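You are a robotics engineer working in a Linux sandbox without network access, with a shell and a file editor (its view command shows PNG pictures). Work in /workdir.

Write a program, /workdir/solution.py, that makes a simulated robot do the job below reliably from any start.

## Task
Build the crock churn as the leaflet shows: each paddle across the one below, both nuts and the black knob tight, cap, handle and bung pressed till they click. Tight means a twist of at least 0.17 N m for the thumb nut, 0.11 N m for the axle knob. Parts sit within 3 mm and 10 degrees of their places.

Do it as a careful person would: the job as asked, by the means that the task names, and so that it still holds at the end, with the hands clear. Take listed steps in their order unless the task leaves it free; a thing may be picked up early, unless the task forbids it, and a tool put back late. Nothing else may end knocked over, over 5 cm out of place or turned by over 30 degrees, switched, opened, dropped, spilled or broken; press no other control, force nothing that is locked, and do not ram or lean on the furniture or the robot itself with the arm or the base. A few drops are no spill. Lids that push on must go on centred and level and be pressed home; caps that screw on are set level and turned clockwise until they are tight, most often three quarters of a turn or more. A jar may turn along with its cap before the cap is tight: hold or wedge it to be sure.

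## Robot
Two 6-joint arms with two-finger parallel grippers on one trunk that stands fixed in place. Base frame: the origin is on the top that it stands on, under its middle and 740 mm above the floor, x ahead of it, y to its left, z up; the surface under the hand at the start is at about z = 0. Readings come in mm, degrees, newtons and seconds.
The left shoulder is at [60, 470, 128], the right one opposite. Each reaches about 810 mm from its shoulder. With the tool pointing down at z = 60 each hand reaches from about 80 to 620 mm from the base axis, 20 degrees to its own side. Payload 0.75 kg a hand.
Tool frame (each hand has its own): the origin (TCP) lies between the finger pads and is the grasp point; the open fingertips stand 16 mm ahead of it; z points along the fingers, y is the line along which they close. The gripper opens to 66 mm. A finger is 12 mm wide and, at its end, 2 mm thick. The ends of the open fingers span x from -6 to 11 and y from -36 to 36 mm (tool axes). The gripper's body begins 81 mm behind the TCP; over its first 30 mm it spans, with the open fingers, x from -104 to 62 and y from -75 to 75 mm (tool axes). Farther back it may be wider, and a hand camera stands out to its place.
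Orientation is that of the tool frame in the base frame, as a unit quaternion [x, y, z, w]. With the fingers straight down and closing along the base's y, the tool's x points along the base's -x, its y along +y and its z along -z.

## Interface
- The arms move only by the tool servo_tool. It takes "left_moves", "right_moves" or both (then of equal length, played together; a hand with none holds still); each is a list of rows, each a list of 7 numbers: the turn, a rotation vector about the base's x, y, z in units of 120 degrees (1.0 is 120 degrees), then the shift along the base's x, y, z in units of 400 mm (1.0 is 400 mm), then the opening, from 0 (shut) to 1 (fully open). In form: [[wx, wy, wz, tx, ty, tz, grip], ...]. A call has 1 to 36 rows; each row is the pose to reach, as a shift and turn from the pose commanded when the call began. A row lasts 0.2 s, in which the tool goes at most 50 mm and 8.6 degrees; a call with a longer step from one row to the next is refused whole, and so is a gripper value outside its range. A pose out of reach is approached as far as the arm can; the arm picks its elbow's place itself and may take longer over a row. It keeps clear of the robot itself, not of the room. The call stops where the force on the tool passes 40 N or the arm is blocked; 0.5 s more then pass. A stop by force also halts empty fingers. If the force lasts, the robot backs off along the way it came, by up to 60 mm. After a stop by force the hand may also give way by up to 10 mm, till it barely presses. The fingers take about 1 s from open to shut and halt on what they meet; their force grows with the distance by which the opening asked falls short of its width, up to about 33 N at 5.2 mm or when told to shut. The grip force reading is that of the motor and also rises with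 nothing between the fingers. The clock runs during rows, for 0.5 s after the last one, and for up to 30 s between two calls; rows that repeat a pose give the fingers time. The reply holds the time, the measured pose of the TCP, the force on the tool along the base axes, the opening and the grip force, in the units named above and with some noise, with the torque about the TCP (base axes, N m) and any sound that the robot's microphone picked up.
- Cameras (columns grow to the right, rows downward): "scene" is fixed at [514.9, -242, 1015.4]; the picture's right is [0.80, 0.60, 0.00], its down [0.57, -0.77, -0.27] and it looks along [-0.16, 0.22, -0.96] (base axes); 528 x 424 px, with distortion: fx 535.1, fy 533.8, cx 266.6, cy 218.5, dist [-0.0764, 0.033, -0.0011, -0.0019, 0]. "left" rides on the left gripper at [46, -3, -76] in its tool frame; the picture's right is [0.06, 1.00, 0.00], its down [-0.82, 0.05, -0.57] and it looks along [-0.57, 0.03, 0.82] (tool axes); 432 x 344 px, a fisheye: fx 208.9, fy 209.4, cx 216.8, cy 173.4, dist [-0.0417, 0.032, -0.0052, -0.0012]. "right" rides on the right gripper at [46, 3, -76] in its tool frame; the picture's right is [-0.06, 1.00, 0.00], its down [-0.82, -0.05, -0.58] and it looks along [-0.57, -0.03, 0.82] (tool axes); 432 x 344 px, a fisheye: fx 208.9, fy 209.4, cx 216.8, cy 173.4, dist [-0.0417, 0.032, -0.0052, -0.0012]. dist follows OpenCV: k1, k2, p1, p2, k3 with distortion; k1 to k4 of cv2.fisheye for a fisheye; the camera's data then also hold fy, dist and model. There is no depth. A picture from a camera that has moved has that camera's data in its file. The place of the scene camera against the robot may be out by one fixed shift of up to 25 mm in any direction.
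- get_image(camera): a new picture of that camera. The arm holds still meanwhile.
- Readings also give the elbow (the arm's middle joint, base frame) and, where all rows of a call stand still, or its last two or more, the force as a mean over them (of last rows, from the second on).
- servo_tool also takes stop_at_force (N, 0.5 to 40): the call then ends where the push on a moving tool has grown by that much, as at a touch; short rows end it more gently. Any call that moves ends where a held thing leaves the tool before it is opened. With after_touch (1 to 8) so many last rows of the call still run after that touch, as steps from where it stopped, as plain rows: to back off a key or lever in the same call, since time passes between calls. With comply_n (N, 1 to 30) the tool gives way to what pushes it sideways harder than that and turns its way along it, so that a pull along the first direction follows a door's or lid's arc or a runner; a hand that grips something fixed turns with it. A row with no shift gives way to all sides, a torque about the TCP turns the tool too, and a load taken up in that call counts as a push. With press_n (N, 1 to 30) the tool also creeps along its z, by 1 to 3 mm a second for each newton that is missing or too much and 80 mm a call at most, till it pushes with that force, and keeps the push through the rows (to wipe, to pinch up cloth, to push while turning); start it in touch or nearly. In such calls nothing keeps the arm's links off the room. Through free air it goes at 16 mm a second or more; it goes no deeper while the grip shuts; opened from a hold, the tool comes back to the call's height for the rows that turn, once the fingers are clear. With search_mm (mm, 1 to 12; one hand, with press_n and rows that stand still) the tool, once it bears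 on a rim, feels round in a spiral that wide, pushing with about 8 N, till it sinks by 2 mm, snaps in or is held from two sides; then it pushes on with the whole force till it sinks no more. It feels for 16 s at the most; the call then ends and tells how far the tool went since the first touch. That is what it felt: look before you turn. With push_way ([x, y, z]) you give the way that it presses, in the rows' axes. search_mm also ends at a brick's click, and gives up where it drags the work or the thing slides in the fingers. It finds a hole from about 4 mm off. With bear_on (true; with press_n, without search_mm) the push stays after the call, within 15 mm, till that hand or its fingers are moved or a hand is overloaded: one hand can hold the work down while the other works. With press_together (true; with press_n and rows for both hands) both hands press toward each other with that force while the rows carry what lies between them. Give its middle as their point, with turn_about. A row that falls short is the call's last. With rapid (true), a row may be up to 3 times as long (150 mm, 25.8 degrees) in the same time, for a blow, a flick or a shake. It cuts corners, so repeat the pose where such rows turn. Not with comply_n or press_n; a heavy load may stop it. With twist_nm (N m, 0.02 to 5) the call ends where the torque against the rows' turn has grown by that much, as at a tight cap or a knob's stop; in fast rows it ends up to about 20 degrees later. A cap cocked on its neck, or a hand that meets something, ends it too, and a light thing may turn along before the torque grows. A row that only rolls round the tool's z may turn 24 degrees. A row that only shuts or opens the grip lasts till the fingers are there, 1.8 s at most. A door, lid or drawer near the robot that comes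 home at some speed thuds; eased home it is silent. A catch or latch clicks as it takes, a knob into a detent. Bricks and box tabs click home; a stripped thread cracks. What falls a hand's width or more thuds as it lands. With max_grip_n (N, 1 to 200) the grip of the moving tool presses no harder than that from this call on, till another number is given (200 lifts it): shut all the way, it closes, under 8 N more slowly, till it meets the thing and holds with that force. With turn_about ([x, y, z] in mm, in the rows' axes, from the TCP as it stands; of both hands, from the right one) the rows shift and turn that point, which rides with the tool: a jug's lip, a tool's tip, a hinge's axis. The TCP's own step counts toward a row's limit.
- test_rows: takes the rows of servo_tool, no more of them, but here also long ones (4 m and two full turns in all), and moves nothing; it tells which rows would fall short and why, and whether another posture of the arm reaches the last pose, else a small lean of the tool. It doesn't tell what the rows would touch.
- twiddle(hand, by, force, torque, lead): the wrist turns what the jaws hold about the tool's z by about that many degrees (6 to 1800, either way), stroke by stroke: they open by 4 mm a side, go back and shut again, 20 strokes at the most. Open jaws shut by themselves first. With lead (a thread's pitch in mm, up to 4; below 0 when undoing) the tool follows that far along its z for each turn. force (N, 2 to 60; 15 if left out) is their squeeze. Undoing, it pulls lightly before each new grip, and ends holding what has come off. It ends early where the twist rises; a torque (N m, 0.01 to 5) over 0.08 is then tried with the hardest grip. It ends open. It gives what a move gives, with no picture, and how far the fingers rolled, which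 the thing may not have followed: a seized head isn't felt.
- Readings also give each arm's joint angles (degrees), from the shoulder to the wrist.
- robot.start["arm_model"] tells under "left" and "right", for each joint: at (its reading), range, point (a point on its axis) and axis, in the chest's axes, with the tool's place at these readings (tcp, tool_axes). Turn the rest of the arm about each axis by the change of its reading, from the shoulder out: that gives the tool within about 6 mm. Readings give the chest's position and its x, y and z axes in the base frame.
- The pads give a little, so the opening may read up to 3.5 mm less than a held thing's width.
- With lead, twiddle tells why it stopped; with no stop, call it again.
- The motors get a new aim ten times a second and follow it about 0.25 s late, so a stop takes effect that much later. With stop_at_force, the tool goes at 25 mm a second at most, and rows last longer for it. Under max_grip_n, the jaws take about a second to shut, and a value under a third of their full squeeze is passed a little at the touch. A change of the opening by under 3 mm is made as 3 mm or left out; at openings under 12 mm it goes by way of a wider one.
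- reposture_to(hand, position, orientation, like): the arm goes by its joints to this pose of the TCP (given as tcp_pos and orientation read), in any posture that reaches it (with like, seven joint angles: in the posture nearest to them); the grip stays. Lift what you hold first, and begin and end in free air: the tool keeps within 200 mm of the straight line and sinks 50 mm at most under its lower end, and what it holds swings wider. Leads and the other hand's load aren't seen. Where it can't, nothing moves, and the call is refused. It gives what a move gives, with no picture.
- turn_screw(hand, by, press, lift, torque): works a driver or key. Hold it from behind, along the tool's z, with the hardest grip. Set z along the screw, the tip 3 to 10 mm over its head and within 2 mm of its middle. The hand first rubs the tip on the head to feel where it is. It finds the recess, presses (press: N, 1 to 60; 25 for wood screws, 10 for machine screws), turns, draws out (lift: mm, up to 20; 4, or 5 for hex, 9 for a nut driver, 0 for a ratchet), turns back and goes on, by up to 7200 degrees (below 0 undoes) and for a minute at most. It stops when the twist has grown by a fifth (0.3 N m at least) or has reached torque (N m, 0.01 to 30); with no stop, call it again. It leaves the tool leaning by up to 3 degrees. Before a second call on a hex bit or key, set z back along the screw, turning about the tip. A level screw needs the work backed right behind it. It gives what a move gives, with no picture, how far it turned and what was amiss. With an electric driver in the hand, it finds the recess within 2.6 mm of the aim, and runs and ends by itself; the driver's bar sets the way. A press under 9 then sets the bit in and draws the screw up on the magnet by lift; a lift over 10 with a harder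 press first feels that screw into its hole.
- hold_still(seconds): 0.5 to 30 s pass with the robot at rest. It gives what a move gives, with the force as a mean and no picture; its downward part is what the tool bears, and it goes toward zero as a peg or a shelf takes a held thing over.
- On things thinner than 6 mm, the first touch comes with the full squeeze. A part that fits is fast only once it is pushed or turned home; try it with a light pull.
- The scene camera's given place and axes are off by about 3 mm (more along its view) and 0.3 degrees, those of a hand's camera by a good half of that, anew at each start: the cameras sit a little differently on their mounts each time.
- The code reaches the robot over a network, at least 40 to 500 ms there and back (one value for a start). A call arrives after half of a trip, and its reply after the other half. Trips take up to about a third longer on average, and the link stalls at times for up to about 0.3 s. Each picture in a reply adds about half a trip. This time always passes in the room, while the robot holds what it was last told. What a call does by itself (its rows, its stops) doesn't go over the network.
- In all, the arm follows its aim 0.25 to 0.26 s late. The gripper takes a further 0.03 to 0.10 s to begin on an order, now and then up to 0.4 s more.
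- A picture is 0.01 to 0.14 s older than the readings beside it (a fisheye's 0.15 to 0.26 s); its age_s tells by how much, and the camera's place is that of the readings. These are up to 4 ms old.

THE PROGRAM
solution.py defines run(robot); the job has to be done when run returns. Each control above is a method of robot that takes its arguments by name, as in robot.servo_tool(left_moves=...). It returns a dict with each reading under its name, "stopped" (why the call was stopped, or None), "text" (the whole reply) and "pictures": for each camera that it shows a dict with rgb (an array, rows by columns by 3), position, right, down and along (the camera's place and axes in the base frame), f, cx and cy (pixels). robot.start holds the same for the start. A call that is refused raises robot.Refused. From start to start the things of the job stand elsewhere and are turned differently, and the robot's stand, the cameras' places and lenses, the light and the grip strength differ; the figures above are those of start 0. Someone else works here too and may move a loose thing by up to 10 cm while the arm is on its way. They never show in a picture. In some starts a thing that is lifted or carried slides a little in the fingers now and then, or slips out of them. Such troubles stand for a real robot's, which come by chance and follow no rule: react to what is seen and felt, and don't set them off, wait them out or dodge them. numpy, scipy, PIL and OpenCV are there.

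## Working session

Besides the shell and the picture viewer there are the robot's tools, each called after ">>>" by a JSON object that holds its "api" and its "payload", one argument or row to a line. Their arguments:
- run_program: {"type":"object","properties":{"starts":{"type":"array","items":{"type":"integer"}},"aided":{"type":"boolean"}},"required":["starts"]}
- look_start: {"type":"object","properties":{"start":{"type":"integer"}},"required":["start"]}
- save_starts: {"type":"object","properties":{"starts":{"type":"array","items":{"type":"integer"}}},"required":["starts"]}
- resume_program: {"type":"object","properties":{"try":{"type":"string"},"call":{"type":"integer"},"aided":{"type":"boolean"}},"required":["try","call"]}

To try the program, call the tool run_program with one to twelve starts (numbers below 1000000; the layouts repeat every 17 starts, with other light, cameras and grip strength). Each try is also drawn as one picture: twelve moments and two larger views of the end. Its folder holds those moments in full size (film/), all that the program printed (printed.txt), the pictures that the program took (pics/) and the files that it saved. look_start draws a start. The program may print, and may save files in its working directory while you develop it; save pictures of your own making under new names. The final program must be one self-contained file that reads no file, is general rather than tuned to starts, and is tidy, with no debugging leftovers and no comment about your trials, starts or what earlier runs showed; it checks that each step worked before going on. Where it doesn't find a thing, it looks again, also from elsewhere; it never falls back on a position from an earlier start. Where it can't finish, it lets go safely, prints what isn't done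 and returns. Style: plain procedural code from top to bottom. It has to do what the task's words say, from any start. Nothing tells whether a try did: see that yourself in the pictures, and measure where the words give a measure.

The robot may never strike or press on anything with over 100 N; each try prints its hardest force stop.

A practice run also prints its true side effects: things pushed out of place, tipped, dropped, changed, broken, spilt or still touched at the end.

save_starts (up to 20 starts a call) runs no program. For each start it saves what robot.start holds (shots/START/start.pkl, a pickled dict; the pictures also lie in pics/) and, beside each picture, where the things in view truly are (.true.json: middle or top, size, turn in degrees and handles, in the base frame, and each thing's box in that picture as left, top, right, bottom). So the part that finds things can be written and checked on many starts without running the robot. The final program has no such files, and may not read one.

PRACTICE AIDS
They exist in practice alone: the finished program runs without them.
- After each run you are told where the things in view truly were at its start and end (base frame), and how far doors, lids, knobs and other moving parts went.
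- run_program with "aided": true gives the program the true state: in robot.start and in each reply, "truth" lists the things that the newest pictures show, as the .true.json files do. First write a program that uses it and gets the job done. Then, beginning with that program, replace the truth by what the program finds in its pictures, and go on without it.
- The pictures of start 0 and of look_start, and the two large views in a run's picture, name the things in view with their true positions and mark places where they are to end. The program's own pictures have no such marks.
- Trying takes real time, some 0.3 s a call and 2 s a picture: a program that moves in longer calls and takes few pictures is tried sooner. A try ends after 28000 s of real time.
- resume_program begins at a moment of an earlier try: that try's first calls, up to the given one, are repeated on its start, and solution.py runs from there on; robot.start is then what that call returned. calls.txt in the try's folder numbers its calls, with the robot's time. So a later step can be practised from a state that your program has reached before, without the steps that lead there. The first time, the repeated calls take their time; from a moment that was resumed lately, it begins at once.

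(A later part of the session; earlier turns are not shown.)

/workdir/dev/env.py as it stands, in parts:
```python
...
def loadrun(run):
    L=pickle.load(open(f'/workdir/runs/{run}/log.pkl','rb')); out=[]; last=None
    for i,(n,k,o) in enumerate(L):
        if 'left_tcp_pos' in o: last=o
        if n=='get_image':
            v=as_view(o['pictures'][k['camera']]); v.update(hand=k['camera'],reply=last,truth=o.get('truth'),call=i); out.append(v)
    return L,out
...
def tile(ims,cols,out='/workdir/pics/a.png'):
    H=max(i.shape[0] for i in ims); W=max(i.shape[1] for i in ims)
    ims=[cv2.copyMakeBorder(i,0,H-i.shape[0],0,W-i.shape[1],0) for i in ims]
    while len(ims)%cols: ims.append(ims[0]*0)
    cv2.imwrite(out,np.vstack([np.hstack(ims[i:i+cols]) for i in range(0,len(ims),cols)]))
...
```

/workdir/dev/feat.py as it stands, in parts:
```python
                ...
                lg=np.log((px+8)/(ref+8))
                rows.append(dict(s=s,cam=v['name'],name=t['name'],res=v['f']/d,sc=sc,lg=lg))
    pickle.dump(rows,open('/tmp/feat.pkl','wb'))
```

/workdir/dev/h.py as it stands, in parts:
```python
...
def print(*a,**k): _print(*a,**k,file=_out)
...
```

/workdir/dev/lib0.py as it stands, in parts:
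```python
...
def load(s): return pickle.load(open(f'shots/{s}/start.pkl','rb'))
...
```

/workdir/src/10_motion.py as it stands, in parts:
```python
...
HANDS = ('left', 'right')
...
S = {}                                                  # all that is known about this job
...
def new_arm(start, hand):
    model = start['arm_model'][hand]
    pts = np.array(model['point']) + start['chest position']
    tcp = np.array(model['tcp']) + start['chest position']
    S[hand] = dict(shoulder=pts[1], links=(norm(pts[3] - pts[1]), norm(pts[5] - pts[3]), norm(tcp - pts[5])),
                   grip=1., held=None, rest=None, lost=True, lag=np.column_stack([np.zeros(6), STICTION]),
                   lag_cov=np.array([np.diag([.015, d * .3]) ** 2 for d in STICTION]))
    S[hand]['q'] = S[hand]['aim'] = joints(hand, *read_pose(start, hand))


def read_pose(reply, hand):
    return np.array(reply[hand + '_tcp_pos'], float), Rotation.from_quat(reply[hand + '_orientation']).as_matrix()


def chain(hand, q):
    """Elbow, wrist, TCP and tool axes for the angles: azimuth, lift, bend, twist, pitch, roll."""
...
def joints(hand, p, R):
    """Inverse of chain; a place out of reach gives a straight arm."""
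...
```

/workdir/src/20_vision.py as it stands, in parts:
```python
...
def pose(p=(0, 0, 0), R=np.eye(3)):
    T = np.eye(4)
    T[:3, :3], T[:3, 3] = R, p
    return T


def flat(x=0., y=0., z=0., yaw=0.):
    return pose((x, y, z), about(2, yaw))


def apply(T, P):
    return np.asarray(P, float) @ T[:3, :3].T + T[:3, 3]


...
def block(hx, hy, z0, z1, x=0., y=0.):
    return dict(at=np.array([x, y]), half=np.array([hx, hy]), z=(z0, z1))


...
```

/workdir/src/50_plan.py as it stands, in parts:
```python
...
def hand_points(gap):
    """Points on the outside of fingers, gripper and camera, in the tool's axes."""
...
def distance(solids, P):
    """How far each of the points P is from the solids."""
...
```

View /workdir/pics/a.png

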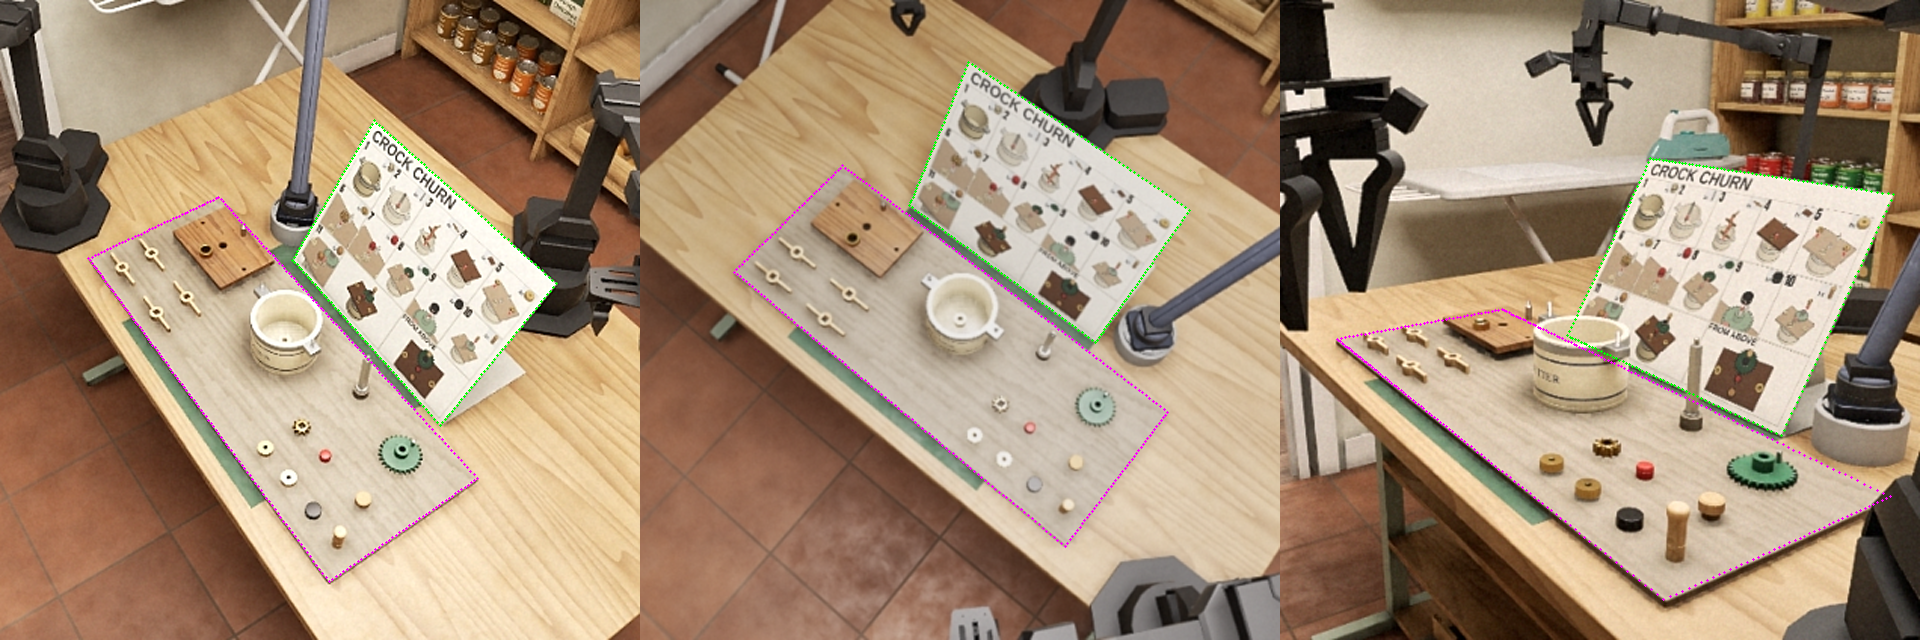

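```bash
cd /workdir && cat > dev/t.py <<'E'
exec(open('/workdir/dev/env.py').read())
NEW=[dict(block(210,78,0,265,0,-18.5),slope=1.72)]
def parts(hand,q,U):
    elbow, wrist = chain(hand, q)[:2]
    shoulder, tilt = S[hand]['shoulder'], q[1] + .197
    knee = shoulder + 300 * np.array([np.cos(tilt) * np.cos(q[0]), np.cos(tilt) * np.sin(q[0]), np.sin(tilt)])
    side = 35 * np.array([-np.sin(q[0]), np.cos(q[0]), 0])
    A=np.vstack([np.linspace(shoulder, knee, 61)[20:] + i * side for i in (-1, 0, 1)]); B=np.linspace(elbow, wrist, 24)
    return round(float(distance(NEW,apply(U,A)).min()),1),round(float(distance(NEW,apply(U,B)).min()),1)
for d in sorted(glob.glob('/workdir/runs/02[024]_start*')+glob.glob('/workdir/runs/01[0-9]_start*')):
    try: L=pickle.load(open(d+'/log.pkl','rb'))
    except Exception: continue
    st=L[0][2]
    if st['time_s']>0: continue
    for h in HANDS: new_arm(st,h)
    leaf=None; free=[]; hit=[]; hand=[]
    for i,(nm,k,o) in enumerate(L):
        for t in o.get('truth') or []:
            if 'leaflet' in t['name']: leaf=t
        if 'left_tcp_pos' not in o or not leaf: continue
        U=inv(flat(*leaf['centre'][:2],0,np.radians(leaf['yaw'])))
        for h in HANDS:
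            if h+'_moves' not in k and k.get('hand')!=h: continue
            q=joints(h,*read_pose(o,h)); r=parts(h,q,U)+(np.degrees(q[:3]).round().astype(int).tolist(),)
            (hit if 'leant' in o['text'] else free).append(r)
            hand.append(round(float(distance(NEW,apply(U@pose(*read_pose(o,h)),hand_points(o[h+'_finger_gap']))).min()),1))
    if free: print(d[-11:],'free',min(free),min(free,key=lambda r:r[1])[1],'hand',min(hand),'hit',[x for x in hit if x[0]<40][:4])
E
python dev/t.py | cut -c1-230
```

```text
/010_start0 free (94.4, 93.5, [-62, 50, 52]) 91.2 hand 72.5 hit []
/010_start1 free (32.3, 65.6, [30, 34, 55]) 50.3 hand 53.6 hit []
/017_start0 free (39.5, 60.9, [-28, 35, 18]) 52.1 hand 32.1 hit []
/017_start1 free (46.6, 72.3, [44, 37, 60]) 49.1 hand 49.5 hit []
/017_start2 free (35.6, 64.6, [29, 34, 56]) 48.2 hand 40.2 hit [(38.5, 23.7, [84, 32, 31]), (37.7, 23.5, [84, 31, 31]), (39.3, 24.8, [84, 32, 39]), (39.9, 25.5, [84, 32, 39])]
/018_start0 free (124.6, 124.6, [-52, 58, 42]) 124.6 hand 65.4 hit []
/019_start0 free (91.9, 88.6, [-62, 49, 54]) 88.6 hand 161.9 hit []
/019_start1 free (96.4, 94.9, [58, 51, 57]) 94.8 hand 134.1 hit []
/020_start4 free (43.7, 80.6, [44, 38, 63]) 63.1 hand 73.9 hit []
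022_start17 free (42.7, 67.9, [-38, 35, 51]) 42.9 hand 13.0 hit [(31.1, 65.2, [-60, 33, 5])]
022_start18 free (33.7, 70.0, [57, 34, 10]) 44.3 hand 33.8 hit []
022_start19 free (30.2, 72.2, [39, 33, 46]) 39.0 hand 30.3 hit []
022_start20 free (34.5, 69.4, [41, 33, 47]) 31.7 hand 26.4 hit []
022_start22 free (30.6, 69.4, [40, 32, 45]) 38.1 hand 21.1 hit []
022_start23 free (40.4, 75.0, [33, 37, 67]) 35.4 hand 31.4 hit []
022_start24 free (42.9, 68.3, [40, 35, 50]) 40.0 hand 39.5 hit []
022_start25 free (37.0, 68.7, [39, 34, 48]) 42.0 hand 21.3 hit []
024_start17 free (44.2, 69.6, [-44, 35, 50]) 41.0 hand 14.5 hit [(23.2, 63.3, [-61, 31, 3])]
024_start18 free (38.3, 67.5, [33, 35, 62]) 43.8 hand 37.8 hit []
024_start19 free (32.4, 72.2, [39, 34, 47]) 39.0 hand 30.9 hit []
024_start20 free (35.5, 69.3, [41, 33, 47]) 31.9 hand 11.5 hit []
024_start22 free (28.9, 69.3, [40, 32, 44]) 40.7 hand 28.6 hit [(5.2, 64.8, [57, 26, 3]), (10.8, 63.3, [57, 27, 4]), (13.3, 62.9, [57, 28, 5]), (26.0, 61.9, [57, 30, 5])]
024_start23 free (38.8, 75.2, [33, 37, 66]) 38.5 hand 26.4 hit []
024_start24 free (39.5, 68.5, [39, 35, 49]) 39.2 hand 21.0 hit []
024_start25 free (34.8, 68.7, [39, 33, 47]) 42.4 hand 27.2 hit []
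```

>>> {"api": "save_starts", "payload": {
  "starts": [100,101,102,103,104,105,106,107,108,109,110,111,113,114,115,116,117,118,119,120]
}}

```text
shots/100: start.pkl, pics/000_scene.true.json, pics/000_right.true.json, pics/000_left.true.json
start 101: the simulator could not run this start; take another
shots/102: start.pkl, pics/000_scene.true.json, pics/000_right.true.json, pics/000_left.true.json
shots/103: start.pkl, pics/000_scene.true.json, pics/000_right.true.json, pics/000_left.true.json
shots/104: start.pkl, pics/000_scene.true.json, pics/000_right.true.json, pics/000_left.true.json
shots/105: start.pkl, pics/000_scene.true.json, pics/000_right.true.json, pics/000_left.true.json
shots/106: start.pkl, pics/000_scene.true.json, pics/000_right.true.json, pics/000_left.true.json
shots/107: start.pkl, pics/000_scene.true.json, pics/000_right.true.json, pics/000_left.true.json
shots/108: start.pkl, pics/000_scene.true.json, pics/000_right.true.json, pics/000_left.true.json
shots/109: start.pkl, pics/000_scene.true.json, pics/000_right.true.json, pics/000_left.true.json
shots/110: start.pkl, pics/000_scene.true.json, pics/000_right.true.json, pics/000_left.true.json
shots/111: start.pkl, pics/000_scene.true.json, pics/000_right.true.json, pics/000_left.true.json
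shots/113: start.pkl, pics/000_scene.true.json, pics/000_right.true.json, pics/000_left.true.json
shots/114: start.pkl, pics/000_scene.true.json, pics/000_right.true.json, pics/000_left.true.json
shots/115: start.pkl, pics/000_scene.true.json, pics/000_right.true.json, pics/000_left.true.json
shots/116: start.pkl, pics/000_scene.true.json, pics/000_right.true.json, pics/000_left.true.json
shots/117: start.pkl, pics/000_scene.true.json, pics/000_right.true.json, pics/000_left.true.json
shots/118: start.pkl, pics/000_scene.true.json, pics/000_right.true.json, pics/000_left.true.json
shots/119: start.pkl, pics/000_scene.true.json, pics/000_right.true.json, pics/000_left.true.json
shots/120: start.pkl, pics/000_scene.true.json, pics/000_right.true.json, pics/000_left.true.json
```

>>> {"api": "save_starts", "payload": {
  "starts": [121,122,123,124,125,126,127,128,130,131,132,133,134,135,136,137,138,139,140,141]
}}

```text
shots/121: start.pkl, pics/000_scene.true.json, pics/000_right.true.json, pics/000_left.true.json
shots/122: start.pkl, pics/000_scene.true.json, pics/000_right.true.json, pics/000_left.true.json
shots/123: start.pkl, pics/000_scene.true.json, pics/000_right.true.json, pics/000_left.true.json
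shots/124: start.pkl, pics/000_scene.true.json, pics/000_right.true.json, pics/000_left.true.json
shots/125: start.pkl, pics/000_scene.true.json, pics/000_right.true.json, pics/000_left.true.json
shots/126: start.pkl, pics/000_scene.true.json, pics/000_right.true.json, pics/000_left.true.json
shots/127: start.pkl, pics/000_scene.true.json, pics/000_right.true.json, pics/000_left.true.json
shots/128: start.pkl, pics/000_scene.true.json, pics/000_right.true.json, pics/000_left.true.json
shots/130: start.pkl, pics/000_scene.true.json, pics/000_right.true.json, pics/000_left.true.json
shots/131: start.pkl, pics/000_scene.true.json, pics/000_right.true.json, pics/000_left.true.json
shots/132: start.pkl, pics/000_scene.true.json, pics/000_right.true.json, pics/000_left.true.json
shots/133: start.pkl, pics/000_scene.true.json, pics/000_right.true.json, pics/000_left.true.json
shots/134: start.pkl, pics/000_scene.true.json, pics/000_right.true.json, pics/000_left.true.json
shots/135: start.pkl, pics/000_scene.true.json, pics/000_right.true.json, pics/000_left.true.json
shots/136: start.pkl, pics/000_scene.true.json, pics/000_right.true.json, pics/000_left.true.json
shots/137: start.pkl, pics/000_scene.true.json, pics/000_right.true.json, pics/000_left.true.json
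shots/138: start.pkl, pics/000_scene.true.json, pics/000_right.true.json, pics/000_left.true.json
shots/139: start.pkl, pics/000_scene.true.json, pics/000_right.true.json, pics/000_left.true.json
shots/140: start.pkl, pics/000_scene.true.json, pics/000_right.true.json, pics/000_left.true.json
shots/141: start.pkl, pics/000_scene.true.json, pics/000_right.true.json, pics/000_left.true.json
```

```bash
cd /workdir && cat > dev/t.py <<'E'
exec(open('/workdir/dev/env.py').read())
ims=[]
for s in sorted(int(d.split('/')[-1]) for d in glob.glob('/workdir/shots/*')):
    st=pickle.load(open('/workdir/shots/%d/start.pkl'%s,'rb')); p=st['pictures']['scene']
    steep=-p['along'][2]
    if steep<.93 or s%17==0:
        im=cv2.resize(p['rgb'][...,::-1],(352,283),interpolation=cv2.INTER_AREA); cv2.putText(im,'%d %s'%(s,np.round(p['position'])),(3,14),0,.5,(0,255,255),1); ims.append(im)
    print(s,np.round(p['position']).astype(int),end='; ')
print(len(ims)); tile(ims[:25],5)
E
python dev/t.py
```

```text
0 [ 515 -242 1015]; 1 [ 756  337 1300]; 2 [ 534  366 1341]; 3 [ 372  502 1300]; 4 [ 695  297 1322]; 5 [ 712  242 1339]; 6 [ 704  375 1301]; 7 [ 649  326 1335]; 8 [699  54 996]; 9 [ 568  201 1015]; 11 [ 491  385 1333]; 12 [682 192 986]; 13 [ 472  208 1021]; 14 [ 632   18 1017]; 15 [1057  -87  738]; 16 [990 -33 811]; 100 [702 205 976]; 102 [ 727 -401 1293]; 103 [603 294 976]; 104 [617 260 988]; 105 [ 527  139 1033]; 106 [ 812  273 1292]; 107 [ 752  314 1311]; 108 [1372 -161  880]; 109 [ 460  438 1323]; 110 [ 667  117 1002]; 111 [ 713  383 1304]; 113 [641 276 971]; 114 [405 340 986]; 115 [ 482  378 1338]; 116 [ 509  150 1031]; 117 [ 697  192 1350]; 118 [ 758  324 1303]; 119 [ 392 -476 1322]; 120 [ 645  135 1003]; 121 [ 513  187 1025]; 122 [1009 -115  781]; 123 [ 529  188 1015]; 124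 [650 235 986]; 125 [612 213 996]; 126 [704 181 982]; 127 [ 544  390 1332]; 128 [688 148 992]; 130 [587 254 991]; 131 [ 882 -188  870]; 132 [661 237 978]; 133 [ 653  354 1326]; 134 [ 526  170 1026]; 135 [658 190 990]; 136 [691 -63 986]; 137 [ 946 -212  807]; 138 [ 666  293 1339]; 139 [ 644  222 1359]; 140 [1447 -139  903]; 141 [ 561  324 1349]; 23
```

View /workdir/pics/a.png

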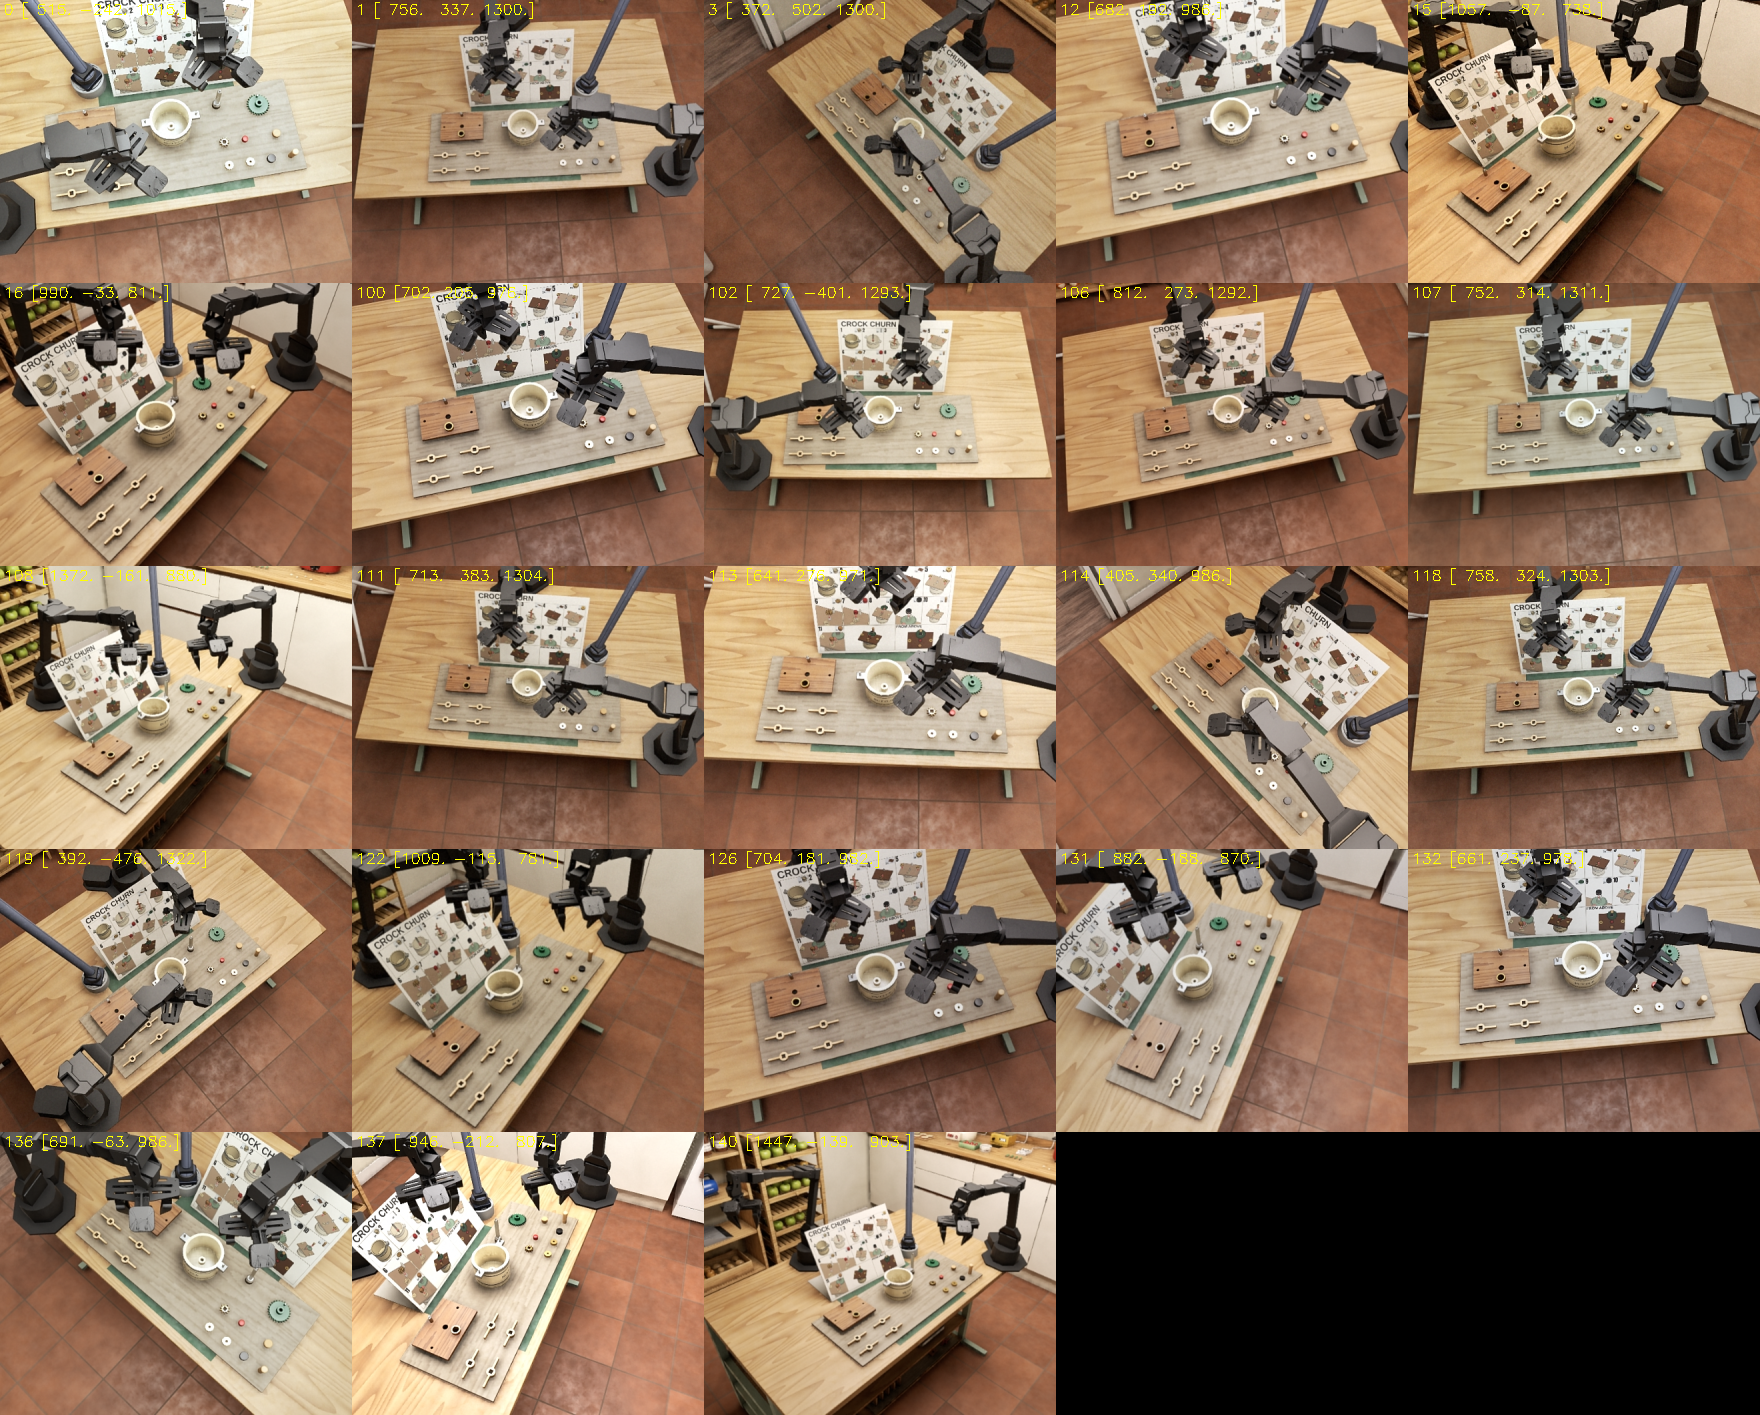

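```bash
cd /workdir && sed -i "s|rows.append(dict(s=s,cam=v\['name'\],name=t\['name'\],res=v\['f'\]/d,sc=sc,lg=lg))|sh=t['shape']; top=np.log(sample(v['image'],pixels(v,apply(own,np.vstack([(0,0,sh['top']),ring(.55*sh['size'],sh['top'])[:,:3]]))))+8); rim=np.median(top[1:],0); c_=rim-np.log(ref+8); rows.append(dict(s=s,cam=v['name'],name=t['name'],res=v['f']/d,sc=sc,lg=lg,f=(c_.mean(),c_[0]-c_[1],c_[1]-c_[2],(top[0]-rim).mean())))|" dev/feat.py && python dev/feat.py && cat > dev/t.py <<'E'
import pickle,numpy as np
np.set_printoptions(suppress=True,precision=2,linewidth=200)
R=pickle.load(open('/tmp/feat.pkl','rb'))
for cam in (True,False):
  print('scene' if cam else 'hand')
  for n in ['nut','knob','bung','cap','handle','pinion']:
    f=np.array([x['f'] for x in R if x['name']==n and (x['cam']=='scene')==cam])
    print('%-7s %3d'%(n,len(f)),*[(k+str(np.percentile(f[:,i],[0,10,50,90,100]))) for i,k in enumerate(['L','rg','gb','hole'])])
E
python dev/t.py
```

```text
scene
nut      22 L[-0.32  0.24  0.36  0.43  0.49] rg[-0.11 -0.1  -0.08 -0.04  0.12] gb[-0.18 -0.15 -0.12  0.02  0.37] hole[-2.42 -1.91 -1.14 -0.52 -0.43]
knob     11 L[-1.05 -0.23 -0.04  0.03  0.05] rg[-0.08 -0.07 -0.06 -0.04 -0.  ] gb[-0.13 -0.13 -0.12 -0.08 -0.07] hole[-0.02 -0.01  0.01  0.02  0.04]
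bung     11 L[0.14 0.18 0.2  0.24 0.27] rg[-0.04 -0.02  0.01  0.02  0.02] gb[0.02 0.03 0.08 0.09 0.1 ] hole[-0.01 -0.01 -0.    0.01  0.01]
cap      11 L[-0.21 -0.12 -0.01  0.02  0.04] rg[0.26 0.28 0.35 0.45 0.53] gb[-0.09 -0.08 -0.07 -0.05 -0.02] hole[-0.02  0.1   0.12  0.14  0.14]
handle   11 L[0.2  0.25 0.29 0.34 0.37] rg[-0.1  -0.1  -0.02 -0.01 -0.01] gb[-0.06 -0.04 -0.01  0.    0.01] hole[-0.02 -0.01  0.01  0.01  0.01]
pinion   11 L[-0.26  0.15  0.32  0.38  0.43] rg[-0.1  -0.09 -0.05 -0.02  0.07] gb[-0.13 -0.08 -0.05  0.07  0.19] hole[-1.93 -1.17 -0.88 -0.61 -0.51]
hand
nut      43 L[-0.32 -0.19 -0.09  0.33  0.39] rg[-0.13 -0.09  0.06  0.1   0.14] gb[-0.11 -0.07  0.32  0.39  0.45] hole[-2.88 -2.54 -2.03 -1.6  -1.28]
knob     31 L[-1.01 -0.93 -0.57 -0.09 -0.08] rg[-0.09 -0.06 -0.04 -0.01  0.01] gb[-0.14 -0.14 -0.11 -0.09 -0.04] hole[0.   0.01 0.03 0.05 0.08]
bung     26 L[0.05 0.07 0.09 0.15 0.17] rg[-0.01  0.03  0.05  0.06  0.07] gb[0.05 0.1  0.14 0.16 0.18] hole[-0.01 -0.01 -0.    0.    0.02]
cap      38 L[-0.33 -0.31 -0.27 -0.15 -0.11] rg[0.46 0.55 0.64 0.74 0.8 ] gb[-0.1  -0.09 -0.05 -0.02 -0.  ] hole[-0.01  0.05  0.07  0.15  0.15]
handle   11 L[0.09 0.1  0.12 0.15 0.23] rg[-0.02  0.02  0.02  0.03  0.03] gb[0.01 0.05 0.06 0.07 0.07] hole[-0.01 -0.    0.01  0.01  0.01]
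pinion   23 L[-0.23 -0.15 -0.09  0.12  0.2 ] rg[-0.06  0.    0.07  0.09  0.11] gb[-0.01  0.16  0.24  0.29  0.32] hole[-2.2  -1.99 -1.54 -1.22 -1.08]
```

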